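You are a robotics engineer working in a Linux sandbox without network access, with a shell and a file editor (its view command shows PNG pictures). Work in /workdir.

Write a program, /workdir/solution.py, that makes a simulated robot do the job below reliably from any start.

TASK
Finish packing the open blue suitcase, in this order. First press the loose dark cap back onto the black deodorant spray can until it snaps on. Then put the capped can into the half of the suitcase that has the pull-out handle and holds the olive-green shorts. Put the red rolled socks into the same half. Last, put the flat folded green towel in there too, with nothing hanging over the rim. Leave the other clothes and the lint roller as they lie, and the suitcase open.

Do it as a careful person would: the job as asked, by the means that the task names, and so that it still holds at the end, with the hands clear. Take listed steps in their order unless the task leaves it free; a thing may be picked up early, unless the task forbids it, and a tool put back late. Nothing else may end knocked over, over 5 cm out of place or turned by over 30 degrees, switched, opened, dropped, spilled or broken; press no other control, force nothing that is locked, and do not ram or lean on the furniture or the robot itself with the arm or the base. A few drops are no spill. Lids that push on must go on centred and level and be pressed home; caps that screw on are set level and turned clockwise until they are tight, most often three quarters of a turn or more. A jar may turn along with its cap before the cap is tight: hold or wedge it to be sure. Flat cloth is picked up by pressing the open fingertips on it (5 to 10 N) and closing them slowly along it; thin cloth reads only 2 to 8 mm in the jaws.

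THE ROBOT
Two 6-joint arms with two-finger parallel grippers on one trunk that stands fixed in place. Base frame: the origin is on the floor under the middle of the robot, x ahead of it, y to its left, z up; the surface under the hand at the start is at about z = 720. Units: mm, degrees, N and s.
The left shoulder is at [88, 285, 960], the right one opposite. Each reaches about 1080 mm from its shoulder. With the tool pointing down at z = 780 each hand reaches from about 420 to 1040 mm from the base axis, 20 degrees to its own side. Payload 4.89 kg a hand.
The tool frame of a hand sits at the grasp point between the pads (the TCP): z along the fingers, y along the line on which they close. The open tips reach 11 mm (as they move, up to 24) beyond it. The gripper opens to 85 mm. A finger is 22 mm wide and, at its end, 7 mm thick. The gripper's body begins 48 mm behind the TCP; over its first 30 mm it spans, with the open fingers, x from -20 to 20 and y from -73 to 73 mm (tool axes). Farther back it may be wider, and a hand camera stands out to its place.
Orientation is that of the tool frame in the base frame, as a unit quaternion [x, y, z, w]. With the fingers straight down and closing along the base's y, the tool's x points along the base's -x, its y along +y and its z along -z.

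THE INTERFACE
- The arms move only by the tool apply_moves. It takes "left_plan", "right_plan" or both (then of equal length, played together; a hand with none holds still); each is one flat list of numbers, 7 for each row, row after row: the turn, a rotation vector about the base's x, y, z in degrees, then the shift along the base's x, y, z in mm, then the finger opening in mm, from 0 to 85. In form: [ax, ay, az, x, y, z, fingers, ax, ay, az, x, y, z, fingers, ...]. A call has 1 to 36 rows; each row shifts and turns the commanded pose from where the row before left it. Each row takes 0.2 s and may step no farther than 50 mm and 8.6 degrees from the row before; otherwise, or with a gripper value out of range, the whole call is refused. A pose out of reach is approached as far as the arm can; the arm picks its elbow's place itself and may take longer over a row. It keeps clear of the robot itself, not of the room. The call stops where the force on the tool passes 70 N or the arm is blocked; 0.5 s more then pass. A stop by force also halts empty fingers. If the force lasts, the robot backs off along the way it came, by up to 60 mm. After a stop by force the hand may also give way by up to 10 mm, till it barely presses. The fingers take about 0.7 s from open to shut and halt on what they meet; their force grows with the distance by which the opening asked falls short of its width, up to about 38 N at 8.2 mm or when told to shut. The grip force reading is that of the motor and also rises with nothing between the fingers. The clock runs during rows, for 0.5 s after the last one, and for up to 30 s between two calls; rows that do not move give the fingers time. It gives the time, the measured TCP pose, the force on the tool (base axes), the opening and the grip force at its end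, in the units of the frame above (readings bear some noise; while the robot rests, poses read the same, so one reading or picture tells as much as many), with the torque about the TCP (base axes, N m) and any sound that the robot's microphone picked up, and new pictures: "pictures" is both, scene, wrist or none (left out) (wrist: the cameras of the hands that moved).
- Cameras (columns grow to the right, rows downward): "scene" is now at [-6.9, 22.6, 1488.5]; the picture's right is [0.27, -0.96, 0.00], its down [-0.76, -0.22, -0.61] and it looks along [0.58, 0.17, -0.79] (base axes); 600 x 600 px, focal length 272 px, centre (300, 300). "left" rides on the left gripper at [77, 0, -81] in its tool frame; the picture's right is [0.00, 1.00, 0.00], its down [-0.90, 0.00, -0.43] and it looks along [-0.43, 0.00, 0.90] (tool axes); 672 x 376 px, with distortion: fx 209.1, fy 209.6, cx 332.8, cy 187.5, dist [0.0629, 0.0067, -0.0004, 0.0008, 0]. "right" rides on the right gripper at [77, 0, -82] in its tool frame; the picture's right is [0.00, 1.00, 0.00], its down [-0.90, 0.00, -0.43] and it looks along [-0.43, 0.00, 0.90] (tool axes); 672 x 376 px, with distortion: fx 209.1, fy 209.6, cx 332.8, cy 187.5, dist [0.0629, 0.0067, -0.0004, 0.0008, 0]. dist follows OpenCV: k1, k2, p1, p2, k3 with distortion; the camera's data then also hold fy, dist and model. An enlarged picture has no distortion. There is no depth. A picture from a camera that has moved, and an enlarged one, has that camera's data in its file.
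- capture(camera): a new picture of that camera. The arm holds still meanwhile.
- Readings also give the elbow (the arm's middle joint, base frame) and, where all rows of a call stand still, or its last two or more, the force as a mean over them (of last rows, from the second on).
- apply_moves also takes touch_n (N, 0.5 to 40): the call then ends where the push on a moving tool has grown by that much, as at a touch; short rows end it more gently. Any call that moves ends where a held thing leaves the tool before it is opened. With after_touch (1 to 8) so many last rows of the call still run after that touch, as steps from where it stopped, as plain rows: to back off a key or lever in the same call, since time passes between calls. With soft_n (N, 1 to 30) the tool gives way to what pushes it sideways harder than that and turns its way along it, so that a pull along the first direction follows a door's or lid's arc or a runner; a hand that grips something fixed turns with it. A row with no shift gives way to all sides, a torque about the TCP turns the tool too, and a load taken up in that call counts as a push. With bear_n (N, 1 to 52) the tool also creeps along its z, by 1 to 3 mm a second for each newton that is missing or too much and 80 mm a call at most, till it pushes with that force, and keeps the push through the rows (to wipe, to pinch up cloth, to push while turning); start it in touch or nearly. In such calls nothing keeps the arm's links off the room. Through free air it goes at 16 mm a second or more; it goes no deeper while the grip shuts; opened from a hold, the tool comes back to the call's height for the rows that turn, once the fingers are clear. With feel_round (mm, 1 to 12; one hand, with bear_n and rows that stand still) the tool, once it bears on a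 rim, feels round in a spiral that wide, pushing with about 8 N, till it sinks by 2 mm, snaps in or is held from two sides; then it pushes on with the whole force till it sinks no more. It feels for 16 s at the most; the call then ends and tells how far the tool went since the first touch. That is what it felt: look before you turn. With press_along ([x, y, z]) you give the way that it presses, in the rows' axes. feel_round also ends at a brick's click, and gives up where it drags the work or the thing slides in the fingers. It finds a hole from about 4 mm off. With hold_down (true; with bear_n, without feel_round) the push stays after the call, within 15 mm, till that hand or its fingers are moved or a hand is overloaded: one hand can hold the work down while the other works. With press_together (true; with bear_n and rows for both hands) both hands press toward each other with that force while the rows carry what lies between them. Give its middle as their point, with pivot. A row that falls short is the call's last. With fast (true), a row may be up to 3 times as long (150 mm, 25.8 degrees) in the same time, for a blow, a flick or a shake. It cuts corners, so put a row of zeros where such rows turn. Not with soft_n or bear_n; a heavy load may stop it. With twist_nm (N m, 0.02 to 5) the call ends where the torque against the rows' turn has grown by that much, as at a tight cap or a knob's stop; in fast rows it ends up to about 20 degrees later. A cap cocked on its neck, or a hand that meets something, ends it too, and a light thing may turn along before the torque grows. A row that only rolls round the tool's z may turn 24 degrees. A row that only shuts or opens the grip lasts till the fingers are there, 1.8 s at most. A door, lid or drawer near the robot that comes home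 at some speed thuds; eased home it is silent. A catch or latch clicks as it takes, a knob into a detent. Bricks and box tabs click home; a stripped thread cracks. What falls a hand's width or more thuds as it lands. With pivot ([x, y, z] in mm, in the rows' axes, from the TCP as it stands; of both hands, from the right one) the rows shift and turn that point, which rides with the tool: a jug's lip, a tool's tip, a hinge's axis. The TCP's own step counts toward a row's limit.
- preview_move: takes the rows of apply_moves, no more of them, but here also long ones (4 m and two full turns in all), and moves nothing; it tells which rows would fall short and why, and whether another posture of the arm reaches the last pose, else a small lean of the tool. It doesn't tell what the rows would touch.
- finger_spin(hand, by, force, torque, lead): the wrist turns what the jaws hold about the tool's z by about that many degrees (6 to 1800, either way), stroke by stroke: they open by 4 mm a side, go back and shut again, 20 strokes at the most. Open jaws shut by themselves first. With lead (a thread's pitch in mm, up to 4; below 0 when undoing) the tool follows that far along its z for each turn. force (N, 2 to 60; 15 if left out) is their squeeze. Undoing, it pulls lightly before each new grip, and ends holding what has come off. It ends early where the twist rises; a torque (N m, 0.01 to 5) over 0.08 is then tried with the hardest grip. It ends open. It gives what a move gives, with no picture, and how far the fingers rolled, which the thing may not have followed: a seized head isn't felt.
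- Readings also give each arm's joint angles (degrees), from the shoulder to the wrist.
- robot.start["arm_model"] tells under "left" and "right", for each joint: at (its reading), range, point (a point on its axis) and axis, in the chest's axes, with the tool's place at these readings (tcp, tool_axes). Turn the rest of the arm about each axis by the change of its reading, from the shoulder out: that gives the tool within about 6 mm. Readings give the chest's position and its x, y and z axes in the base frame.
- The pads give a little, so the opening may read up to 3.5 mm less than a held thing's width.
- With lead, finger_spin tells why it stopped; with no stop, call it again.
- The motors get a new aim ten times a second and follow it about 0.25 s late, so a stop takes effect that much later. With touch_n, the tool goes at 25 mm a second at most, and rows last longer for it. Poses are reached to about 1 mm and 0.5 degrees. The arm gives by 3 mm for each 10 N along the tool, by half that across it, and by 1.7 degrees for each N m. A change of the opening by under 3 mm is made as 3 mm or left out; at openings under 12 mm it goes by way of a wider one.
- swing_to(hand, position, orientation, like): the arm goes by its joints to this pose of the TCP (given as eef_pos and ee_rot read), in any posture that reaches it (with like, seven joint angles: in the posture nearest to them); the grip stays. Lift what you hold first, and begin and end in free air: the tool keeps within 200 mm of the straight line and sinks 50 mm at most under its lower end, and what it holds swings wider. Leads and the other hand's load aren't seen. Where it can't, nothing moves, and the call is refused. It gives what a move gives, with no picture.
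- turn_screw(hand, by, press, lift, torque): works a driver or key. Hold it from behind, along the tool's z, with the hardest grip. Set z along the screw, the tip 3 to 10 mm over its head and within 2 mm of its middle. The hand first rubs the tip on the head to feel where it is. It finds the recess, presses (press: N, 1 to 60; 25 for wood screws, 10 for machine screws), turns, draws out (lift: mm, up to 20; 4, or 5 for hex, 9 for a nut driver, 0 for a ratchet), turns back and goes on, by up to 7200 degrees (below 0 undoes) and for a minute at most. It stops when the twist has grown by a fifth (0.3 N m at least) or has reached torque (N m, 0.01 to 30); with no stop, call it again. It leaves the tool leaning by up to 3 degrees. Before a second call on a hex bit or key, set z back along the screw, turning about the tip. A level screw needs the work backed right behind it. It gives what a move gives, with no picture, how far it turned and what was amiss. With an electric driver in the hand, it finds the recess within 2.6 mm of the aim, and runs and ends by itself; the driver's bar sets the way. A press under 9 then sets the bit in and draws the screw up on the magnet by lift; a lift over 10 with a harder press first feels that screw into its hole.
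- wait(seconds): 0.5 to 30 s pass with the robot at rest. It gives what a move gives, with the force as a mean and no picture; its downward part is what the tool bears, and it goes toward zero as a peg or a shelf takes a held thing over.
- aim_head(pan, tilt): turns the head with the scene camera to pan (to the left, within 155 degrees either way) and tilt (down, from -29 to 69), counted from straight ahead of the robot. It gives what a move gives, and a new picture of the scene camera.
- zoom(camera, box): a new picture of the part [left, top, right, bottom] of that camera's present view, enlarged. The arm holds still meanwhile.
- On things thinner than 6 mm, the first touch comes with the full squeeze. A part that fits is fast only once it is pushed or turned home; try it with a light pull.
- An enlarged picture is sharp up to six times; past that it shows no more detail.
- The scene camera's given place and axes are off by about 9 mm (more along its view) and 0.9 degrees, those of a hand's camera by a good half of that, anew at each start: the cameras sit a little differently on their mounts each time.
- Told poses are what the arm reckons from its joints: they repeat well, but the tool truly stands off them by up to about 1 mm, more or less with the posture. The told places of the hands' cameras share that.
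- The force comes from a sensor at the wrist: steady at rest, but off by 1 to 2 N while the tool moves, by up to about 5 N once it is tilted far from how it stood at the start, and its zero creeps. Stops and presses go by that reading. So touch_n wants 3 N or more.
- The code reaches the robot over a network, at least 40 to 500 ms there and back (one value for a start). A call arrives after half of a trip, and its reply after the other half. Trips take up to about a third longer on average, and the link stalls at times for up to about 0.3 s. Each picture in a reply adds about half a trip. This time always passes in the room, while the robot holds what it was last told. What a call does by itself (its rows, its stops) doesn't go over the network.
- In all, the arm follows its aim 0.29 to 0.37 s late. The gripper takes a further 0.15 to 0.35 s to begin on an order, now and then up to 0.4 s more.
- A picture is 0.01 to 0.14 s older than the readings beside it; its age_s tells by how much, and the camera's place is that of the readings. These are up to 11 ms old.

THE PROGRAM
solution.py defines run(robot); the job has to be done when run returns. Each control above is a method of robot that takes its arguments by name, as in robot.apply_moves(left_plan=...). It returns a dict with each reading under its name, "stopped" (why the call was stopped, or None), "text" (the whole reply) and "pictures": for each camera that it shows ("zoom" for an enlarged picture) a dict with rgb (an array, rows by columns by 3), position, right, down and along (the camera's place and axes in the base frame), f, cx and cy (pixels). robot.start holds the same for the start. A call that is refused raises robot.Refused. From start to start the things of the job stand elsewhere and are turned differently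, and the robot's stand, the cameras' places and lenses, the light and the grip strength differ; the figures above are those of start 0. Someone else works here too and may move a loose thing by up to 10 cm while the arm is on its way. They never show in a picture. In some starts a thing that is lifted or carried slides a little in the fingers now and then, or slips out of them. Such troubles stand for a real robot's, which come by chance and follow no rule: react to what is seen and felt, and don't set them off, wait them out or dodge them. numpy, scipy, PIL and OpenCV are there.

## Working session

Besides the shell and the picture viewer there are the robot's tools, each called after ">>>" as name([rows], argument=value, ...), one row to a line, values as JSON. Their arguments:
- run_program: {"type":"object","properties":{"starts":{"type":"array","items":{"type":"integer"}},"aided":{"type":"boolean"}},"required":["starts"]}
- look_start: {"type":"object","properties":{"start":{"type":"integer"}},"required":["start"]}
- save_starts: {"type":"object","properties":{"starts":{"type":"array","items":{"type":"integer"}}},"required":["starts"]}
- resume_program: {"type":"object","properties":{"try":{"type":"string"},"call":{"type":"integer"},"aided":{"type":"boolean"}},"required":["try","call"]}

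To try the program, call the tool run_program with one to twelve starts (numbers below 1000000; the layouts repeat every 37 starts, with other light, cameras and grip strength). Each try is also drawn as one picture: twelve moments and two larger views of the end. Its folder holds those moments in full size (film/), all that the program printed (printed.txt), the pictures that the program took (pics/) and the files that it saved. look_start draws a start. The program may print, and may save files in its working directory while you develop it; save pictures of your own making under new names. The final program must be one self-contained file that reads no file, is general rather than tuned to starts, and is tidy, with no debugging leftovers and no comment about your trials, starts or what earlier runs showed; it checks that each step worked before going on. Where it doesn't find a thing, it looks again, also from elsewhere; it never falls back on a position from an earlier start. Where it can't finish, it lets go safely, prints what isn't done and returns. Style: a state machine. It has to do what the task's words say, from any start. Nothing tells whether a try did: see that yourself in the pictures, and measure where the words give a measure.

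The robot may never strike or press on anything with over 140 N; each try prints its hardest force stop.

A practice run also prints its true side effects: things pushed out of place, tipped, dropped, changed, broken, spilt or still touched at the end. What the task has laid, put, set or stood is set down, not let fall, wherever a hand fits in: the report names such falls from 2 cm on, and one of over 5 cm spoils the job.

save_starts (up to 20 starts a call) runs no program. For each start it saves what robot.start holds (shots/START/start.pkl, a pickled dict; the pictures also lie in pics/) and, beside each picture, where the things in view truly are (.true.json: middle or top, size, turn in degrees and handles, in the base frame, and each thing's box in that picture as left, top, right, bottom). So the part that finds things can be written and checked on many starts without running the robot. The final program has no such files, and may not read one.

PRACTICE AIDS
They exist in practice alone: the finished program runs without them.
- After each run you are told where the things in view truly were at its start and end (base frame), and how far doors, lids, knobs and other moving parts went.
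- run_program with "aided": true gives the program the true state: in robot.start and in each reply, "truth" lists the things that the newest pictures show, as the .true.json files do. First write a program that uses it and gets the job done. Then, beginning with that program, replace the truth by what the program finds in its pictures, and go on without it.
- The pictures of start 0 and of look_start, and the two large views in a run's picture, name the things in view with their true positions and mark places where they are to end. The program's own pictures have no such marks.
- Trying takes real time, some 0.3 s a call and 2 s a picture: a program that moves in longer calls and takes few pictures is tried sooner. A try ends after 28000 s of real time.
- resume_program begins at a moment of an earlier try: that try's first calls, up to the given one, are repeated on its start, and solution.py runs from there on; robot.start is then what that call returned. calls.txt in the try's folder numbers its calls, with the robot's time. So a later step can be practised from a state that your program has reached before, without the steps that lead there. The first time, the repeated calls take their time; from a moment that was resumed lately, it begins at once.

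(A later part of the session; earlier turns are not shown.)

View /workdir/tmp/m.png

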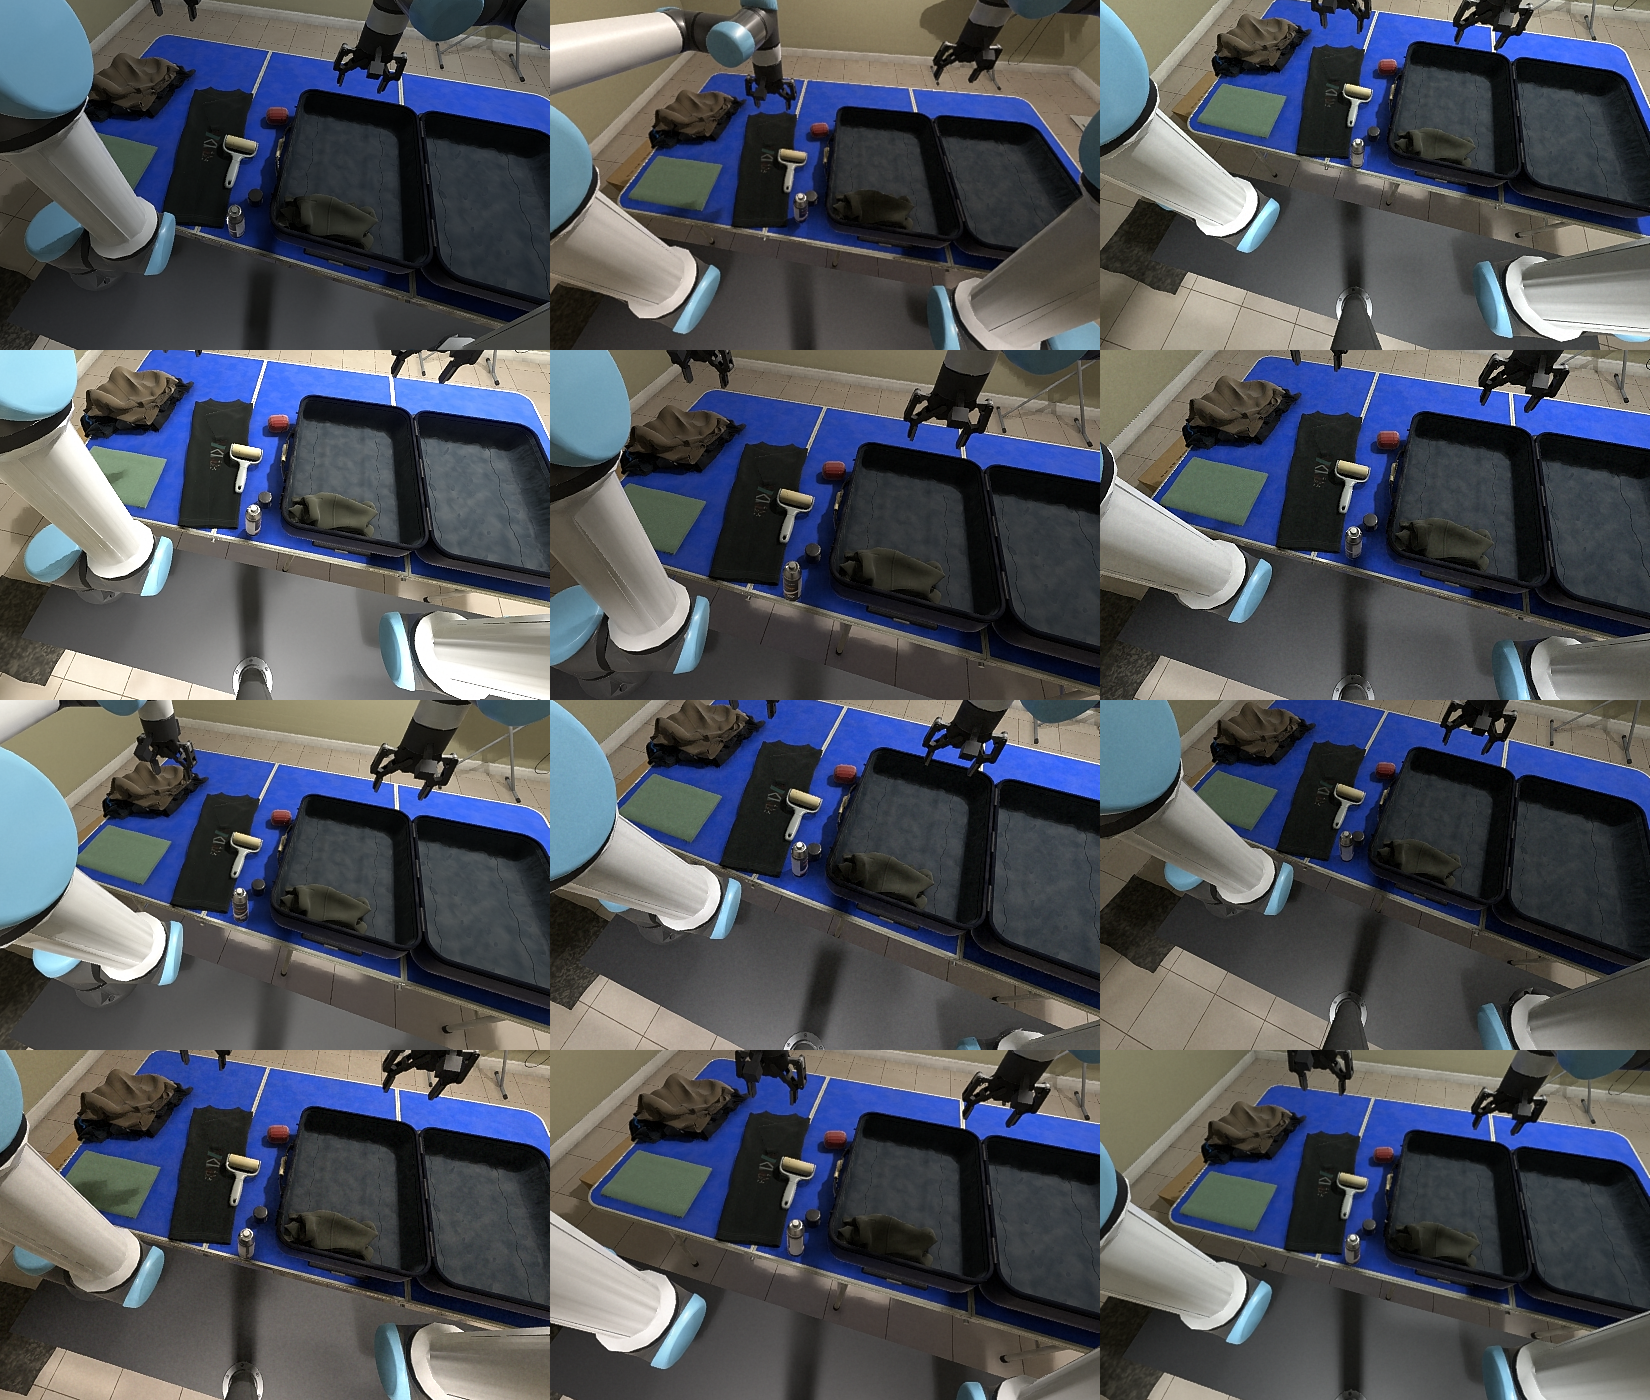

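```bash
cd /workdir; mkdir -p dev; cat > dev/lib0.py <<'E'
import math, time, pickle
import numpy as np, cv2
from scipy.spatial.transform import Rotation as Rot

def down(yaw=0.0, lean=None):
    R = Rot.from_euler('z', yaw, degrees=True) * Rot.from_quat([0, 1, 0, 0])
    if lean is not None:
        R = Rot.from_rotvec(np.array(lean, float), degrees=True) * R
    return R

class H:
    def __init__(s, robot):
        s.r = robot; s.last = robot.start
        s.grip = {h: min(85., robot.start[h + '_gripper_width']) for h in ('left', 'right')}
    def pos(s, h): return np.array(s.last[h + '_eef_pos'], float)
    def rot(s, h): return Rot.from_quat(s.last[h + '_ee_rot'])
    def rows(s, h, p, R, g, step=45., turn=8.):
        dp = np.array(p, float) - s.pos(h); dr = (R * s.rot(h).inv()).as_rotvec(degrees=True)
        n = max(1, math.ceil(np.linalg.norm(dp) / step), math.ceil(np.linalg.norm(dr) / turn))
        return [list(dr / n) + list(dp / n) + [g]] * n
    def go(s, h, p, R=None, g=None, step=45., turn=8., **kw):
        R = s.rot(h) if R is None else R
        g = s.grip[h] if g is None else g
        s.grip[h] = g
        rows = s.rows(h, p, R, g, step, turn)
        while rows:
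            s.last = s.r.apply_moves(**{h + '_plan': [float(v) for r in rows[:36] for v in r]}, **kw)
            rows = rows[36:]
            if s.last['stopped']: print('STOP', s.last['stopped']); break
        print('go', h, np.round(p, 1), '->', s.pos(h), 'rot err', round(np.degrees((R * s.rot(h).inv()).magnitude()), 2), 'J', s.last[h + '_joint angles'], 'F', s.last[h + '_contact_force'], 'w', s.last[h + '_gripper_width'], 't', s.last['t'])
        return s.last
    def preview(s, h, p, R):
        rows = s.rows(h, p, R, 85., 1000, 30)
        return s.r.preview_move(**{h + '_plan': [float(v) for r in rows for v in r]})
    def zoom_at(s, cam, pic, p, half):
        d = np.array(p) - pic['position']; z = d @ pic['along']
        u = pic['cx'] + pic['f'] * (d @ pic['right']) / z; v = pic['cy'] + pic['f'] * (d @ pic['down']) / z
        return s.r.zoom(camera=cam, box=[int(u - half), int(v - half), int(u + half), int(v + half)])
E
cat > dev/e1.py <<'E'
def run(robot):
    h = H(robot)
    T = {t['name']: t for t in robot.start['truth']}
    can = np.array(T['deodorant can']['centre']); lid = np.array(T['lid']['centre'])
    sc = robot.start['pictures']['scene']
    r = h.zoom_at('scene', sc, (can + lid) / 2, 50)
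    print(r.keys()); print(r['text']); print({k: (v.shape if k == 'rgb' else v) for k, v in r['pictures']['zoom'].items()})
    r = h.zoom_at('scene', sc, [520, -100, 780], 130)
    for hand in ('left', 'right'):
        for p in (can + [0, 0, 50], lid + [0, 0, 10], np.array([700, 120, 750.]), np.array([352, 650, 725.]), np.array([600, -150, 770.])):
            for yaw in (0, 90, -90):
                r = h.preview(hand, p, down(yaw))
                print(hand, p, yaw, r['text'])
    h.go('right', [420, -150, 1050], down(0))
    h.go('left', [560, 560, 1100], down(0))
    r = h.go('right', [330, 130, 980], down(0), pictures='both')
    print(r['text'])
    h.zoom_at('right', r['pictures']['right'], can + [0, 0, 70], 60)
    h.zoom_at('right', r['pictures']['right'], lid, 60)
    r = h.go('right', [300, 20, 960], down(90), pictures='both')
    h.zoom_at('right', r['pictures']['right'], can + [0, 0, 40], 80)
    h.zoom_at('right', r['pictures']['right'], lid, 60)
E
cat dev/lib0.py dev/e1.py > solution.py
```

```text
(no output)
```

>>> run_program(starts=[0], aided=true)

```text
start 0: the program ran to its end; ended at 12 s after 40 calls; force stops 0; side effects: none; picture: runs/003_start0/film.png
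truly, at the start (base frame, mm): deodorant can middle [242.0, 136.0, 797.0], turned -142.0 degrees; suitcase middle [511.0, -134.0, 780.0], turned -90.0 degrees; clean rolled socks middle [700.0, 120.0, 748.0]; folded towel middle [352.0, 650.0, 725.0], its own corners [[457.0, 801.0, 723.0], [449.0, 799.0, 729.0], [450.0, 501.0, 728.0], [453.0, 503.0, 723.0]], 53% lying open; baggage label middle [528.0, 67.0, 816.0], its own corners [[497.0, 66.0, 794.0], [568.0, 69.0, 798.0], [537.0, 67.0, 829.0], [514.0, 67.0, 835.0]], 24% lying open; suitcase pull handle middle [407.0, -148.0, 734.0], slid to 0.0 (shut 0.0, open 400.0); olive shorts middle [331.0, -106.0, 770.0], its own corners (two of the hem, then the upper outer ends) [[258.0, 11.0, 792.0], [258.0, -207.0, 756.0], [416.0, -184.0, 747.0], [373.0, 26.0, 747.0]], the middle of its top edge [374.0, -105.0, 747.0], 27% lying open; back left castor middle [802.0, 11.0, 754.0], turned to 2.2 degrees (shut 0.0, open 360.0); back left wheel middle [822.0, 1.0, 754.0], turned to -0.0 degrees (shut 0.0, open 360.0); lid middle [350.0, 110.0, 741.0], turned -90.0 degrees; dirt-bike t-shirt middle [539.0, 327.0, 726.0], its own corners (two of the hem, then the upper outer ends) [[229.0, 272.0, 731.0], [228.0, 269.0, 727.0], [728.0, 295.0, 725.0], [708.0, 422.0, 732.0]], the middle of its top edge [808.0, 373.0, 722.0], 51% lying open; grey lint roller roll middle [532.0, 213.0, 748.0], turned to -0.7 degrees (shut 0.0, open 360.0)
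truly, at the end (base frame, mm): deodorant can middle [242.0, 136.0, 797.0], turned -142.0 degrees; suitcase middle [511.0, -134.0, 780.0], turned -90.0 degrees; clean rolled socks middle [700.0, 120.0, 748.0]; folded towel middle [352.0, 650.0, 725.0], its own corners [[457.0, 801.0, 723.0], [449.0, 799.0, 729.0], [450.0, 501.0, 728.0], [453.0, 503.0, 723.0]], 53% lying open; olive shorts middle [331.0, -106.0, 770.0], its own corners (two of the hem, then the upper outer ends) [[258.0, 11.0, 792.0], [258.0, -207.0, 756.0], [416.0, -184.0, 747.0], [373.0, 26.0, 747.0]], the middle of its top edge [374.0, -105.0, 747.0], 27% lying open; lid middle [350.0, 110.0, 741.0], turned -90.0 degrees; baggage label middle [528.0, 67.0, 816.0], its own corners [[497.0, 66.0, 794.0], [568.0, 69.0, 798.0], [537.0, 67.0, 829.0], [514.0, 67.0, 835.0]], 24% lying open; pull handle release button middle [225.0, -148.0, 734.0], slid to -0.0 (shut 0.0, open 4.0); suitcase pull handle middle [407.0, -148.0, 734.0], slid to 0.0 (shut 0.0, open 400.0); lint roller middle [455.0, 208.0, 745.0], turned -86.0 degrees; grey lint roller roll middle [532.0, 213.0, 748.0], turned to -0.7 degrees (shut 0.0, open 360.0); flower-print t-shirt middle [716.0, 660.0, 739.0], its own corners (two of the hem, then the upper outer ends) [[741.0, 697.0, 727.0], [588.0, 736.0, 761.0], [625.0, 617.0, 742.0], [873.0, 687.0, 732.0]], the middle of its top edge [860.0, 597.0, 722.0], 22% lying open; trousers middle [718.0, 760.0, 769.0], its own corners (two of the hem, then the upper outer ends) [[580.0, 622.0, 786.0], [757.0, 588.0, 801.0], [800.0, 796.0, 740.0], [599.0, 892.0, 735.0]], the middle of its top edge [750.0, 834.0, 769.0], 21% lying open; dirt-bike t-shirt middle [539.0, 327.0, 726.0], its own corners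 (two of the hem, then the upper outer ends) [[229.0, 272.0, 731.0], [228.0, 269.0, 727.0], [728.0, 295.0, 725.0], [708.0, 422.0, 732.0]], the middle of its top edge [808.0, 373.0, 722.0], 51% lying open
truly, parts that move: suitcase pull handle slides from 0 (shut) to 400 (open) mm: 0 at the start, 0 to 0 on the way, 0 at the end; back left castor turns from 0 (shut) to 360 (open) degrees: 2.2 at the start, 2.2 to 2.2 on the way, 2.2 at the end; back left wheel turns from 0 (shut) to 360 (open) degrees: -0 at the start, -0 to -0 on the way, -0 at the end; grey lint roller roll turns from 0 (shut) to 360 (open) degrees: -0.7 at the start, -0.7 to -0.7 on the way, -0.7 at the end; second lock dial turns from 0 (shut) to 324 (open) degrees: 72 at the start, 72 to 72 on the way, 72 at the end; first lock dial turns from 0 (shut) to 324 (open) degrees: 144 at the start, 144 to 144 on the way, 144 at the end; pull handle release button slides from 0 (shut) to 4 (open) mm: -0 at the start, -0 to -0 on the way, -0 at the end; third lock dial turns from 0 (shut) to 324 (open) degrees: 252 at the start, 252 to 252 on the way, 252 at the end
 in reach
right [242. 136. 847.] 90 every row is in reach
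right [242. 136. 847.] -90 every row is in reach
right [350. 110. 751.] 0 every row is in reach
right [350. 110. 751.] 90 every row is in reach
right [350. 110. 751.] -90 every row is in reach
right [700. 120. 750.] 0 every row is in reach
right [700. 120. 750.] 90 every row is in reach
right [700. 120. 750.] -90 every row is in reach
right [352. 650. 725.] 0 right hand would fall short: row 1 (row 1: joint 3 at its end (1 is at the shoulder); short by 247.0 mm and 0.0 degrees; no clear posture reaches the last pose from here)
right [352. 650. 725.] 90 right hand would fall short: row 3, 4 (row 3: joint 3 at its end (1 is at the shoulder); short by 37.0 mm and 4.0 degrees; no clear posture reaches the last pose from here)
right [352. 650. 725.] -90 right hand would fall short: row 3 (row 3: joint 3 at its end (1 is at the shoulder); short by 247.0 mm and 26.0 degrees; no clear posture reaches the last pose from here)
right [ 600. -150.  770.] 0 every row is in reach
right [ 600. -150.  770.] 90 every row is in reach
right [ 600. -150.  770.] -90 every row is in reach
go right [ 420 -150 1050] -> [ 420.  -149.4 1049.8] rot err 0.28 J [19.5, -7.1, 0.0, 110.4, 103.5, 89.8, 19.6] F [-0.7, 0.2, -0.2] w 85.1 t 4.2
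go left [ 560  560 1100] -> [ 559.3  560.8 1099.8] rot err 0.26 J [-30.8, 1.6, 0.0, 94.6, 96.1, 89.8, -30.9] F [-0.4, -0.6, 0.3] w 85.1 t 5.9
go right [330 130 980] -> [328.8 130.  979.3] rot err 0.23 J [51.4, 18.2, 0.0, 93.1, 111.1, 90.1, 51.4] F [0.2, -0.1, -0.3] w 85.1 t 8.0
t: 8.0
left_eef_pos: [559.4, 560.1, 1100.0]
left_ee_rot: [0.001, 1.0, 0.0, -0.001]
left_contact_force: [0.2, 0.0, 0.1]
left_moment: [0.03, 0.03, 0.01]
left_gripper_width: 85.1
left_grasp_force: 0.1
left_joint angles: [-30.6, 1.6, 0.0, 94.7, 96.2, 90.0, -30.7]
left_elbow: [74.0, 420.3, 1384.9]
right_eef_pos: [328.8, 130.0, 979.3]
right_ee_rot: [0.0, 1.0, -0.002, 0.0]
right_contact_force: [0.2, -0.1, -0.3]
right_moment: [0.04, 0.01, 0.01]
right_gripper_width: 85.1
right_grasp_force: 0.1
right_joint angles: [51.4, 18.2, 0.0, 93.1, 111.1, 90.1, 51.4]
right_elbow: [137.0, -312.0, 1363.9]
right joints allow a turn about the tool's z of: [120.0, -220.0]
chest position: [-0.0, -0.2, 959.8]
chest axes: [[1.0, 0.0001, 0.0], [-0.0001, 1.0, 0.0001], [0.0, -0.0001, 1.0]]
head pan, tilt: [15.9, 52.6]
go right [300  20 960] -> [300.3  19.4 960.7] rot err 0.35 J [45.8, 4.6, 0.0, 112.9, 117.7, 90.0, -44.3] F [0.2, 0.1, 0.3] w 85.1 t 11.5
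```

```bash
cd /workdir; ls runs/003_start0 runs/003_start0/pics runs/003_start0/film; head -60 runs/003_start0/printed.txt | cut -c1-400; head -20 runs/003_start0/calls.txt | cut -c1-200
```

```text
runs/003_start0:
calls.txt
film
film.png
pics
printed.txt
solution.py

runs/003_start0/film:
00_0s.png
01_0s.png
02_6s.png
03_6s.png
04_6s.png
05_8s.png
06_8s.png
07_12s.png
08_12s.png
09_12s.png
10_12s.png
11_12s.png

runs/003_start0/pics:
000_left.json
000_left.png
000_right.json
000_right.png
000_scene.json
000_scene.png
001_zoom.json
001_zoom.png
002_zoom.json
002_zoom.png
036_right.json
036_right.png
036_scene.json
036_scene.png
037_zoom.json
037_zoom.png
038_zoom.json
038_zoom.png
039_right.json
039_right.png
039_scene.json
039_scene.png
040_zoom.json
040_zoom.png
041_zoom.json
041_zoom.png
dict_keys(['stopped', 'text', '6.00 times; it has an f, cx and cy of its own', 'truth', 'pictures'])
6.00 times; it has an f, cx and cy of its own
{'position': array([  -6.9,   22.6, 1488.5]), 'right': array([ 0.2746, -0.9616,  0.    ]), 'down': array([-0.7643, -0.2183, -0.6068]), 'along': array([ 0.5835,  0.1666, -0.7948]), 'f': 1629.7, 'cx': 330.0, 'cy': -90.0, 'age_s': 0.043, 'rgb': (600, 600, 3)}
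left [242. 136. 847.] 0 every row is in reach
left [242. 136. 847.] 90 every row is in reach
left [242. 136. 847.] -90 every row is in reach
left [350. 110. 751.] 0 every row is in reach
left [350. 110. 751.] 90 every row is in reach
left [350. 110. 751.] -90 every row is in reach
left [700. 120. 750.] 0 every row is in reach
left [700. 120. 750.] 90 every row is in reach
left [700. 120. 750.] -90 every row is in reach
left [352. 650. 725.] 0 every row is in reach
left [352. 650. 725.] 90 every row is in reach
left [352. 650. 725.] -90 every row is in reach
left [ 600. -150.  770.] 0 left hand would fall short: row 1 (row 1: the arm would meet the other arm; short by 196.0 mm and 0.0 degrees; no clear posture reaches the last pose from here; it does with the tool turned by [-15.0, 0.0, 0.0] degrees about the base axes)
left [ 600. -150.  770.] 90 left hand would fall short: row 3, 4 (row 3: the arm would meet the other arm; short by 30.0 mm and 4.0 degrees; no clear posture reaches the last pose from here; it does with the tool turned by [-11.0, -11.0, 0.0] degrees about the base axes)
left [ 600. -150.  770.] -90 left hand would fall short: row 3 (row 3: the arm would meet the other arm; short by 197.0 mm and 27.0 degrees; no clear posture reaches the last pose from here; it does with the tool turned by [-11.0, -11.0, 0.0] degrees about the base axes)
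right [242. 136. 847.] 0 every row is in reach
right [242. 136. 847.] 90 every row is in reach
right [242. 136. 847.] -90 every row is in reach
right [350. 110. 751.] 0 every row is in reach
right [350. 110. 751.] 90 every row is in reach
right [350. 110. 751.] -90 every row is in reach
right [700. 120. 750.] 0 every row is in reach
right [700. 120. 750.] 90 every row is in reach
right [700. 120. 750.] -90 every row is in reach
right [352. 650. 725.] 0 right hand would fall short: row 1 (row 1: joint 3 at its end (1 is at the shoulder); short by 247.0 mm and 0.0 degrees; no clear posture reaches the last pose from here)
right [352. 650. 725.] 90 right hand would fall short: row 3, 4 (row 3: joint 3 at its end (1 is at the shoulder); short by 37.0 mm and 4.0 degrees; no clear posture reaches the last pose from here)
right [352. 650. 725.] -90 right hand would fall short: row 3 (row 3: joint 3 at its end (1 is at the shoulder); short by 247.0 mm and 26.0 degrees; no clear posture reaches the last pose from here)
right [ 600. -150.  770.] 0 every row is in reach
right [ 600. -150.  770.] 90 every row is in reach
right [ 600. -150.  770.] -90 every row is in reach
go right [ 420 -150 1050] -> [ 420.  -149.4 1049.8] rot err 0.28 J [19.5, -7.1, 0.0, 110.4, 103.5, 89.8, 19.6] F [-0.7, 0.2, -0.2] w 85.1 t 4.2
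go left [ 560  560 1100] -> [ 559.3  560.8 1099.8] rot err 0.26 J [-30.8, 1.6, 0.0, 94.6, 96.1, 89.8, -30.9] F [-0.4, -0.6, 0.3] w 85.1 t 5.9
go right [330 130 980] -> [328.8 130.  979.3] rot err 0.23 J [51.4, 18.2, 0.0, 93.1, 111.1, 90.1, 51.4] F [0.2, -0.1, -0.3] w 85.1 t 8.0
t: 8.0
left_eef_pos: [559.4, 560.1, 1100.0]
left_ee_rot: [0.001, 1.0, 0.0, -0.001]
left_contact_force: [0.2, 0.0, 0.1]
left_moment: [0.03, 0.03, 0.01]
left_gripper_width: 85.1
left_grasp_force: 0.1
left_joint angles: [-30.6, 1.6, 0.0, 94.7, 96.2, 90.0, -30.7]
left_elbow: [74.0, 420.3, 1384.9]
right_eef_pos: [328.8, 130.0, 979.3]
right_ee_rot: [0.0, 1.0, -0.002, 0.0]
right_contact_force: [0.2, -0.1, -0.3]
right_moment: [0.04, 0.01, 0.01]
right_gripper_width: 85.1
right_grasp_force: 0.1
right_joint angles: [51.4, 18.2, 0.0, 93.1, 111.1, 90.1, 51.4]
right_elbow: [137.0, -312.0, 1363.9]
right joints allow a turn about the tool's z of: [120.0, -220.0]
chest position: [-0.0, -0.2, 959.8]
chest axes: [[1.0, 0.0001, 0.0], [-0.0001, 1.0, 0.0001], [0.0, -0.0001, 1.0]]
head pan, tilt: [15.9, 52.6]
go right [300  20 960] -> [300.3  19.4 960.7] rot err 0.35 J [45.8, 4.6, 0.0, 112.9, 117.7, 90.0, -44.3] F [0.2, 0.1, 0.3] w 85.1 t 11.5
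1 0.1 s zoom
2 0.2 s zoom
3 0.3 s preview_move
4 0.4 s preview_move
5 0.5 s preview_move
6 0.6 s preview_move
7 0.7 s preview_move
8 0.8 s preview_move
9 0.8 s preview_move
10 0.9 s preview_move
11 1.0 s preview_move
12 1.1 s preview_move
13 1.2 s preview_move
14 1.2 s preview_move
15 1.3 s preview_move
16 1.4 s preview_move
17 1.5 s preview_move
18 1.6 s preview_move
19 1.7 s preview_move
20 1.8 s preview_move
```

View /workdir/runs/003_start0/pics/001_zoom.png

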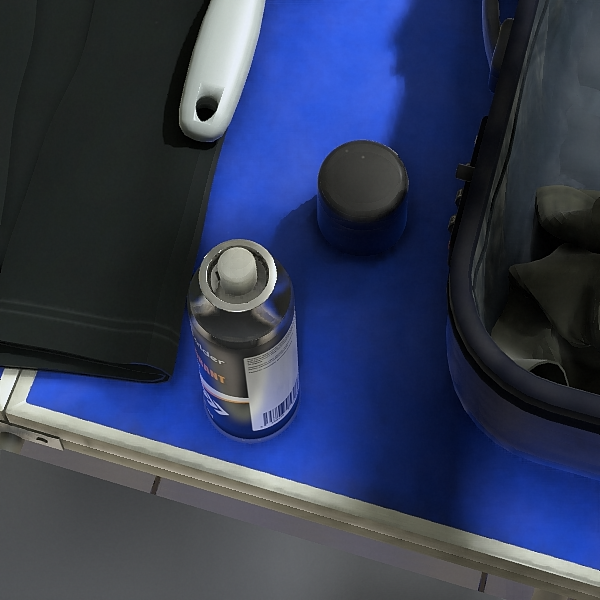

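View /workdir/runs/003_start0/pics/002_zoom.png

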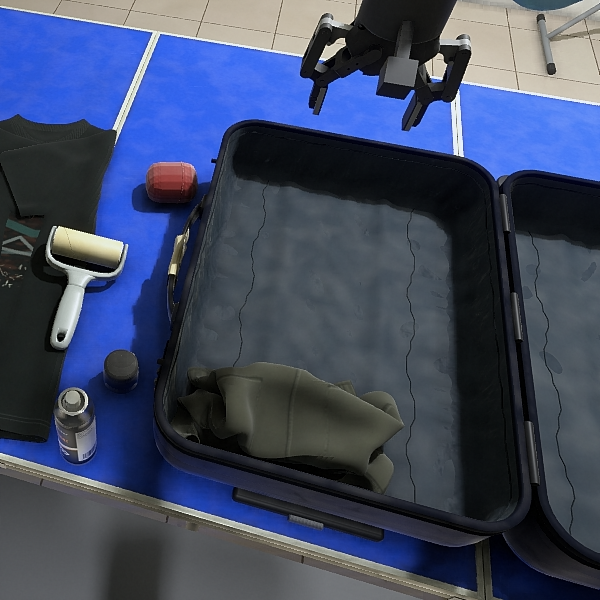

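```bash
cd /workdir; cat > dev/mont.py <<'E'
import sys,cv2,numpy as np
def mont(files,out,cols=2,w=672,label=True):
    ims=[]
    for f in files:
        im=cv2.imread(f) if isinstance(f,str) else f
        im=cv2.resize(im,(w,int(im.shape[0]*w/im.shape[1])),interpolation=cv2.INTER_AREA if im.shape[1]>w else cv2.INTER_CUBIC)
        if label and isinstance(f,str): cv2.putText(im,f.split('/')[-1],(4,14),0,0.45,(0,255,255),1)
        ims.append(im)
    rows=[]
    for k in range(0,len(ims),cols):
        r=ims[k:k+cols]; hh=max(i.shape[0] for i in r)
        r=[np.pad(i,((0,hh-i.shape[0]),(0,0),(0,0))) for i in r]
        r=np.hstack(r); rows.append(np.pad(r,((0,0),(0,cols*w-r.shape[1]),(0,0))))
    cv2.imwrite(out,np.vstack(rows))
if __name__=='__main__':
    mont(sys.argv[3:],'/workdir/tmp/m.png',int(sys.argv[1]),int(sys.argv[2]))
E
cd runs/003_start0/pics; python3 -c "
import cv2
for f in '037_zoom 038_zoom 040_zoom'.split(): print(cv2.imread(f+'.png').shape)"; cat 037_zoom.json; python3 ../../../dev/mont.py 3 560 036_right.png 037_zoom.png 038_zoom.png 039_right.png 040_zoom.png 041_zoom.png
```

```text
(378, 672, 3)
(378, 672, 3)
(378, 672, 3)
{"position": [252.5, 130.6, 1060.5], "right": [0.0013, 1.0, -0.0004], "down": [0.903, -0.001, 0.4298], "along": [0.4298, -0.0009, -0.903], "f": 698.1, "cx": 315.7, "cy": 553.6, "age_s": 0.039}
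```

View /workdir/tmp/m.png

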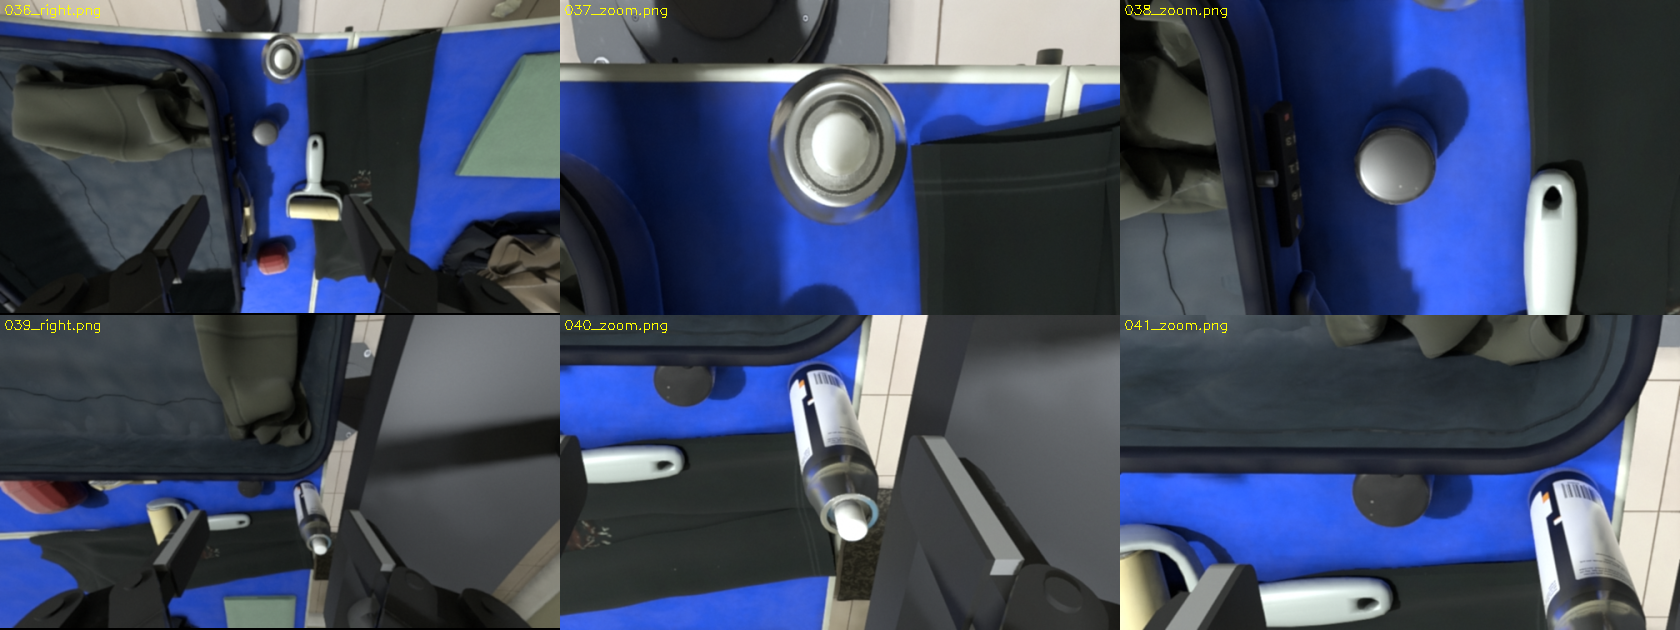

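```bash
cd /workdir; cat >> dev/lib0.py <<'E'
    def fingers(s, h, g, n=1, **kw):
        s.grip[h] = g
        s.last = s.r.apply_moves(**{h + '_plan': [0, 0, 0, 0, 0, 0, g] * n}, **kw)
        print('fingers', h, g, '->', s.last[h + '_gripper_width'], s.last[h + '_grasp_force'], s.pos(h), s.last[h + '_contact_force'], s.last['stopped'])
        return s.last
    def still(s, h, n, **kw):
        s.last = s.r.apply_moves(**{h + '_plan': [0, 0, 0, 0, 0, 0, s.grip[h]] * n}, **kw)
        print('still', h, kw, s.pos(h), s.last[h + '_contact_force'], s.last[h + '_moment'], s.last[h + '_gripper_width'], s.last['stopped'], s.last['t'])
        s.extra()
        return s.last
    def extra(s):
        for l in s.last['text'].split('\n'):
            if not l.startswith(('left_', 'right_', 'chest', 'head pan', 't:', 'right joints', 'left joints')): print('   >>', l)
    def truth(s, r, *names):
        T = {t['name']: t for t in r.get('truth', [])}
        for n in names:
            if n in T: print('   TRUE', {k: v for k, v in T[n].items() if k != 'box'})
        return T
E
cat > dev/e2.py <<'E'
def run(robot):
    h = H(robot)
    T = {t['name']: t for t in robot.start['truth']}
    can = np.array(T['deodorant can']['centre']); lid = np.array(T['lid']['centre'])
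    sc = robot.start['pictures']['scene']
    h.go('left', [520, 480, 1000], down(0))
    h.go('right', [lid[0], lid[1], 950], down(-90), g=70, pictures='wrist')
    h.go('right', [lid[0], lid[1], 830], down(-90), g=64, pictures='wrist')
    h.go('right', [lid[0], lid[1], 752], down(-90), g=64, step=20, touch_n=5, pictures='both')
    r = h.fingers('right', 44, pictures='wrist'); h.truth(r, 'lid')
    r = h.go('right', [lid[0], lid[1], 925], step=25, pictures='both'); h.truth(r, 'lid'); h.extra()
    r = h.go('right', [can[0], can[1], 915], step=25, pictures='both'); h.truth(r, 'lid', 'deodorant can')
    r = h.go('right', [can[0], can[1], 915], step=25)
    h.zoom_at('scene', sc, can + [0, 0, 60], 50)
    r = h.go('right', [can[0], can[1], 850], step=4, touch_n=4, pictures='both'); h.truth(r, 'lid', 'deodorant can'); h.extra()
    h.zoom_at('scene', sc, can + [0, 0, 60], 50)
    for f in (10, 20, 30, 40, 50):
        r = h.still('right', 8, bear_n=f, pictures='wrist'); h.truth(r, 'lid', 'deodorant can')
        if 'click' in r['text'] or 'snap' in r['text']: break
    h.fingers('right', 70)
    r = h.go('right', [can[0], can[1], 960], pictures='both'); h.truth(r, 'lid', 'deodorant can')
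    h.zoom_at('scene', sc, can + [0, 0, 60], 50)
E
cat dev/lib0.py dev/e2.py > solution.py
```

```text
(no output)
```

>>> run_program(starts=[0], aided=true)

```text
start 0: the program ran to its end; ended at 31 s after 17 calls; force stops 0; side effects: none; picture: runs/004_start0/film.png
truly, at the start (base frame, mm): deodorant can middle [242.0, 136.0, 797.0], turned -142.0 degrees; suitcase middle [511.0, -134.0, 780.0], turned -90.0 degrees; clean rolled socks middle [700.0, 120.0, 748.0]; folded towel middle [352.0, 650.0, 725.0], its own corners [[457.0, 801.0, 723.0], [449.0, 799.0, 729.0], [450.0, 501.0, 728.0], [453.0, 503.0, 723.0]], 53% lying open; baggage label middle [528.0, 67.0, 816.0], its own corners [[497.0, 66.0, 794.0], [568.0, 69.0, 798.0], [537.0, 67.0, 829.0], [514.0, 67.0, 835.0]], 24% lying open; suitcase pull handle middle [407.0, -148.0, 734.0], slid to 0.0 (shut 0.0, open 400.0); olive shorts middle [331.0, -106.0, 770.0], its own corners (two of the hem, then the upper outer ends) [[258.0, 11.0, 792.0], [258.0, -207.0, 756.0], [416.0, -184.0, 747.0], [373.0, 26.0, 747.0]], the middle of its top edge [374.0, -105.0, 747.0], 27% lying open; back left castor middle [802.0, 11.0, 754.0], turned to 2.2 degrees (shut 0.0, open 360.0); back left wheel middle [822.0, 1.0, 754.0], turned to -0.0 degrees (shut 0.0, open 360.0); lid middle [350.0, 110.0, 741.0], turned -90.0 degrees; dirt-bike t-shirt middle [539.0, 327.0, 726.0], its own corners (two of the hem, then the upper outer ends) [[229.0, 272.0, 731.0], [228.0, 269.0, 727.0], [728.0, 295.0, 725.0], [708.0, 422.0, 732.0]], the middle of its top edge [808.0, 373.0, 722.0], 51% lying open; grey lint roller roll middle [532.0, 213.0, 748.0], turned to -0.7 degrees (shut 0.0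, open 360.0)
truly, at the end (base frame, mm): deodorant can middle [243.0, 137.0, 797.0], turned -142.0 degrees; suitcase middle [511.0, -134.0, 780.0], turned -90.0 degrees; clean rolled socks middle [700.0, 120.0, 748.0]; folded towel middle [352.0, 650.0, 725.0], its own corners [[457.0, 801.0, 723.0], [449.0, 799.0, 729.0], [450.0, 501.0, 728.0], [453.0, 503.0, 723.0]], 53% lying open; lid middle [243.0, 137.0, 865.0], turned -90.0 degrees; first lock dial middle [328.0, 52.0, 782.0], turned to 144.0 degrees (shut 0.0, open 324.0); second lock dial middle [343.0, 52.0, 782.0], turned to 72.0 degrees (shut 0.0, open 324.0); third lock dial middle [357.0, 52.0, 782.0], turned to 252.0 degrees (shut 0.0, open 324.0); lint roller middle [455.0, 208.0, 745.0], turned -86.0 degrees; olive shorts middle [331.0, -106.0, 770.0], its own corners (two of the hem, then the upper outer ends) [[258.0, 11.0, 792.0], [258.0, -207.0, 756.0], [416.0, -184.0, 747.0], [373.0, 26.0, 747.0]], the middle of its top edge [374.0, -105.0, 747.0], 27% lying open; dirt-bike t-shirt middle [539.0, 327.0, 726.0], its own corners (two of the hem, then the upper outer ends) [[229.0, 272.0, 731.0], [228.0, 269.0, 727.0], [728.0, 295.0, 725.0], [708.0, 422.0, 732.0]], the middle of its top edge [808.0, 373.0, 722.0], 51% lying open; baggage label middle [528.0, 67.0, 816.0], its own corners [[497.0, 66.0, 794.0], [568.0, 69.0, 798.0], [537.0, 67.0, 829.0], [514.0, 67.0, 835.0]], 24% lying open; pull handle release button middle [225.0, -148.0, 734.0], slid to -0.0 (shut 0.0, open 4.0); grey lint roller roll middle [532.0, 213.0, 748.0], turned to -0.7 degrees (shut 0.0, open 360.0); flower-print t-shirt middle [716.0, 660.0, 739.0], its own corners (two of the hem, then the upper outer ends) [[741.0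, 697.0, 727.0], [588.0, 736.0, 761.0], [625.0, 617.0, 742.0], [873.0, 687.0, 732.0]], the middle of its top edge [860.0, 597.0, 722.0], 22% lying open; suitcase pull handle middle [407.0, -148.0, 734.0], slid to 0.0 (shut 0.0, open 400.0)
truly, parts that move: suitcase pull handle slides from 0 (shut) to 400 (open) mm: 0 at the start, 0 to 0 on the way, 0 at the end; back left castor turns from 0 (shut) to 360 (open) degrees: 2.2 at the start, 2.2 to 2.2 on the way, 2.2 at the end; back left wheel turns from 0 (shut) to 360 (open) degrees: -0 at the start, -0 to -0 on the way, -0 at the end; grey lint roller roll turns from 0 (shut) to 360 (open) degrees: -0.7 at the start, -0.7 to -0.7 on the way, -0.7 at the end; second lock dial turns from 0 (shut) to 324 (open) degrees: 72 at the start, 72 to 72 on the way, 72 at the end; third lock dial turns from 0 (shut) to 324 (open) degrees: 252 at the start, 252 to 252 on the way, 252 at the end; first lock dial turns from 0 (shut) to 324 (open) degrees: 144 at the start, 144 to 144 on the way, 144 at the end; pull handle release button slides from 0 (shut) to 4 (open) mm: -0 at the start, -0 to -0 on the way, -0 at the end
the force on the tool changed by as much as was asked; the commanded pose now lies on the row's line, as far along as the tool got
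go right [242. 136. 850.] -> [242.4 136.  875.4] rot err 0.11 J [58.6, 21.7, 0.0, 105.6, 127.5, 89.9, 148.8] F [-0.6, 0.5, 1.2] w 47.9 t 20.1
   TRUE {'name': 'lid', 'centre': [242.0, 136.0, 865.0], 'size': [48.0, 48.0, 43.0], 'yaw': -90.0, 'tilt': 0, 'foot_top_z': [844.0, 887.0]}
   TRUE {'name': 'deodorant can', 'centre': [242.0, 136.0, 797.0], 'size': [48.0, 48.0, 154.0], 'yaw': -142.0, 'tilt': 0, 'foot_top_z': [720.0, 874.0]}
   >> stopped in row 13 (right hand): the force on the tool changed by as much as was asked; the commanded pose now lies on the row's line, as far along as the tool got
still right {'bear_n': 10, 'pictures': 'wrist'} [242.5 136.4 875.2] [-1.2, -0.4, 9.4] [-0.09, -0.04, 0.01] 47.9 None 22.6
   TRUE {'name': 'lid', 'centre': [242.0, 136.0, 865.0], 'size': [48.0, 48.0, 43.0], 'yaw': -90.0, 'tilt': 0, 'foot_top_z': [844.0, 887.0]}
   TRUE {'name': 'deodorant can', 'centre': [242.0, 136.0, 797.0], 'size': [48.0, 48.0, 154.0], 'yaw': -142.0, 'tilt': 0, 'foot_top_z': [720.0, 874.0]}
still right {'bear_n': 20, 'pictures': 'wrist'} [242.4 136.9 865.2] [-1.1, 0.0, 12.6] [-0.02, -0.09, 0.02] 47.9 None 24.9
   TRUE {'name': 'lid', 'centre': [242.0, 136.0, 865.0], 'size': [48.0, 48.0, 43.0], 'yaw': -90.0, 'tilt': 0, 'foot_top_z': [844.0, 887.0]}
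   TRUE {'name': 'deodorant can', 'centre': [242.0, 136.0, 797.0], 'size': [48.0, 48.0, 154.0], 'yaw': -142.0, 'tilt': 0, 'foot_top_z': [720.0, 874.0]}
still right {'bear_n': 30, 'pictures': 'wrist'} [242.6 137.9 860.9] [-3.9, -4.0, 30.4] [-0.14, 0.18, 0.01] 47.9 None 27.3
   >> heard: snap
   TRUE {'name': 'lid', 'centre': [243.0, 137.0, 864.0], 'size': [48.0, 48.0, 43.0], 'yaw': -90.0, 'tilt': 0, 'foot_top_z': [842.0, 886.0]}
   TRUE {'name': 'deodorant can', 'centre': [242.0, 137.0, 797.0], 'size': [48.0, 48.0, 154.0], 'yaw': -142.0, 'tilt': 0, 'foot_top_z': [720.0, 874.0]}
fingers right 70 -> 69.9 0.0 [242.5 137.9 862.5] [-0.1, 0.4, -0.1] None
go right [242. 136. 960.] -> [241.6 134.3 945.4] rot err 0.36 J [58.6, 16.3, 0.0, 101.1, 117.5, 90.0, 148.8] F [-0.3, 0.5, 0.2] w 69.9 t 31.1
   TRUE {'name': 'lid', 'centre': [243.0, 137.0, 865.0], 'size': [48.0, 48.0, 43.0], 'yaw': -90.0, 'tilt': 0, 'foot_top_z': [844.0, 887.0]}
   TRUE {'name': 'deodorant can', 'centre': [243.0, 137.0, 797.0], 'size': [48.0, 48.0, 154.0], 'yaw': -142.0, 'tilt': 0, 'foot_top_z': [720.0, 874.0]}
```

```bash
cd /workdir; cat runs/004_start0/printed.txt | cut -c1-250 | head -30; ls runs/004_start0/pics | grep png; cd runs/004_start0/pics; python3 ../../../dev/mont.py 3 560 002_right.png 003_right.png 005_right.png 006_right.png 007_right.png 016_right.png 009_zoom.png 011_zoom.png 017_zoom.png
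```

```text
go left [ 520  480 1000] -> [520.  480.8 999.6] rot err 0.26 J [-24.4, -2.8, 0.0, 114.1, 111.3, 89.9, -24.5] F [0.1, -0.4, 0.3] w 85.1 t 1.7
go right [350. 110. 950.] -> [349.6 110.4 950.3] rot err 0.46 J [48.7, 18.8, 0.0, 96.9, 115.4, 90.3, 138.9] F [0.3, 0.2, -0.7] w 70.3 t 4.8
go right [350. 110. 830.] -> [350.1 110.1 830.3] rot err 0.36 J [48.4, 27.8, 0.0, 104.4, 132.4, 89.8, 138.1] F [-1.1, 0.3, 0.3] w 64.2 t 6.1
go right [350. 110. 752.] -> [350.  110.1 751.1] rot err 0.3 J [48.4, 36.0, 0.0, 106.5, 142.6, 89.8, 138.7] F [-0.6, 0.7, -0.2] w 63.8 t 9.9
fingers right 44 -> 47.9 18.1 [350.  110.1 751.4] [-0.6, 0.7, -0.3] None
   TRUE {'name': 'lid', 'centre': [350.0, 110.0, 741.0], 'size': [48.0, 48.0, 43.0], 'yaw': -90.0, 'tilt': 0, 'foot_top_z': [720.0, 763.0]}
go right [350. 110. 925.] -> [350.1 109.6 925.7] rot err 0.11 J [48.4, 20.1, 0.0, 99.1, 119.4, 89.8, 138.6] F [-0.2, 0.0, -0.5] w 47.9 t 14.1
   TRUE {'name': 'lid', 'centre': [350.0, 109.0, 916.0], 'size': [48.0, 48.0, 43.0], 'yaw': -90.0, 'tilt': 0, 'foot_top_z': [894.0, 937.0]}
go right [242. 136. 915.] -> [241.9 136.2 914.8] rot err 0.11 J [58.6, 18.6, 0.0, 103.2, 121.9, 89.9, 148.8] F [0.2, -0.1, 0.1] w 47.9 t 15.9
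   TRUE {'name': 'lid', 'centre': [242.0, 136.0, 905.0], 'size': [48.0, 48.0, 43.0], 'yaw': -90.0, 'tilt': 0, 'foot_top_z': [883.0, 926.0]}
   TRUE {'name': 'deodorant can', 'centre': [242.0, 136.0, 797.0], 'size': [48.0, 48.0, 154.0], 'yaw': -142.0, 'tilt': 0, 'foot_top_z': [720.0, 874.0]}
go right [242. 136. 915.] -> [242.2 136.2 914.8] rot err 0.0 J [58.6, 18.6, 0.0, 103.1, 121.9, 89.9, 148.8] F [-0.1, 0.0, -0.1] w 47.9 t 16.9
STOP stopped in row 13 (right hand): the force on the tool changed by as much as was asked; the commanded pose now lies on the row's line, as far along as the tool got
go right [242. 136. 850.] -> [242.4 136.  875.4] rot err 0.11 J [58.6, 21.7, 0.0, 105.6, 127.5, 89.9, 148.8] F [-0.6, 0.5, 1.2] w 47.9 t 20.1
   TRUE {'name': 'lid', 'centre': [242.0, 136.0, 865.0], 'size': [48.0, 48.0, 43.0], 'yaw': -90.0, 'tilt': 0, 'foot_top_z': [844.0, 887.0]}
   TRUE {'name': 'deodorant can', 'centre': [242.0, 136.0, 797.0], 'size': [48.0, 48.0, 154.0], 'yaw': -142.0, 'tilt': 0, 'foot_top_z': [720.0, 874.0]}
   >> stopped in row 13 (right hand): the force on the tool changed by as much as was asked; the commanded pose now lies on the row's line, as far along as the tool got
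still right {'bear_n': 10, 'pictures': 'wrist'} [242.5 136.4 875.2] [-1.2, -0.4, 9.4] [-0.09, -0.04, 0.01] 47.9 None 22.6
   TRUE {'name': 'lid', 'centre': [242.0, 136.0, 865.0], 'size': [48.0, 48.0, 43.0], 'yaw': -90.0, 'tilt': 0, 'foot_top_z': [844.0, 887.0]}
   TRUE {'name': 'deodorant can', 'centre': [242.0, 136.0, 797.0], 'size': [48.0, 48.0, 154.0], 'yaw': -142.0, 'tilt': 0, 'foot_top_z': [720.0, 874.0]}
still right {'bear_n': 20, 'pictures': 'wrist'} [242.4 136.9 865.2] [-1.1, 0.0, 12.6] [-0.02, -0.09, 0.02] 47.9 None 24.9
   TRUE {'name': 'lid', 'centre': [242.0, 136.0, 865.0], 'size': [48.0, 48.0, 43.0], 'yaw': -90.0, 'tilt': 0, 'foot_top_z': [844.0, 887.0]}
   TRUE {'name': 'deodorant can', 'centre': [242.0, 136.0, 797.0], 'size': [48.0, 48.0, 154.0], 'yaw': -142.0, 'tilt': 0, 'foot_top_z': [720.0, 874.0]}
still right {'bear_n': 30, 'pictures': 'wrist'} [242.6 137.9 860.9] [-3.9, -4.0, 30.4] [-0.14, 0.18, 0.01] 47.9 None 27.3
   >> heard: snap
   TRUE {'name': 'lid', 'centre': [243.0, 137.0, 864.0], 'size': [48.0, 48.0, 43.0], 'yaw': -90.0, 'tilt': 0, 'foot_top_z': [842.0, 886.0]}
   TRUE {'name': 'deodorant can', 'centre': [242.0, 137.0, 797.0], 'size': [48.0, 48.0, 154.0], 'yaw': -142.0, 'tilt': 0, 'foot_top_z': [720.0, 874.0]}
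fingers right 70 -> 69.9 0.0 [242.5 137.9 862.5] [-0.1, 0.4, -0.1] None
go right [242. 136. 960.] -> [241.6 134.3 945.4] rot err 0.36 J [58.6, 16.3, 0.0, 101.1, 117.5, 90.0, 148.8] F [-0.3, 0.5, 0.2] w 69.9 t 31.1
   TRUE {'name': 'lid', 'centre': [243.0, 137.0, 865.0], 'size': [48.0, 48.0, 43.0], 'yaw': -90.0, 'tilt': 0, 'foot_top_z': [844.0, 887.0]}
000_left.png
000_right.png
000_scene.png
002_right.png
003_right.png
005_right.png
005_scene.png
006_right.png
007_right.png
007_scene.png
008_right.png
008_scene.png
010_zoom.png
011_right.png
011_scene.png
012_zoom.png
013_right.png
014_right.png
015_right.png
018_right.png
018_scene.png
019_zoom.png[ WARN:0@0.062] global loadsave.cpp:275 findDecoder imread_('016_right.png'): can't open/read file: check file path/integrity
Traceback (most recent call last):
  File "/workdir/runs/004_start0/pics/../../../dev/mont.py", line 16, in <module>
    mont(sys.argv[3:],'/workdir/tmp/m.png',int(sys.argv[1]),int(sys.argv[2]))
    ~~~~^^^^^^^^^^^^^^^^^^^^^^^^^^^^^^^^^^^^^^^^^^^^^^^^^^^^^^^^^^^^^^^^^^^^^
  File "/workdir/runs/004_start0/pics/../../../dev/mont.py", line 6, in mont
    im=cv2.resize(im,(w,int(im.shape[0]*w/im.shape[1])),interpolation=cv2.INTER_AREA if im.shape[1]>w else cv2.INTER_CUBIC)
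                            ^^^^^^^^
AttributeError: 'NoneType' object has no attribute 'shape'
```

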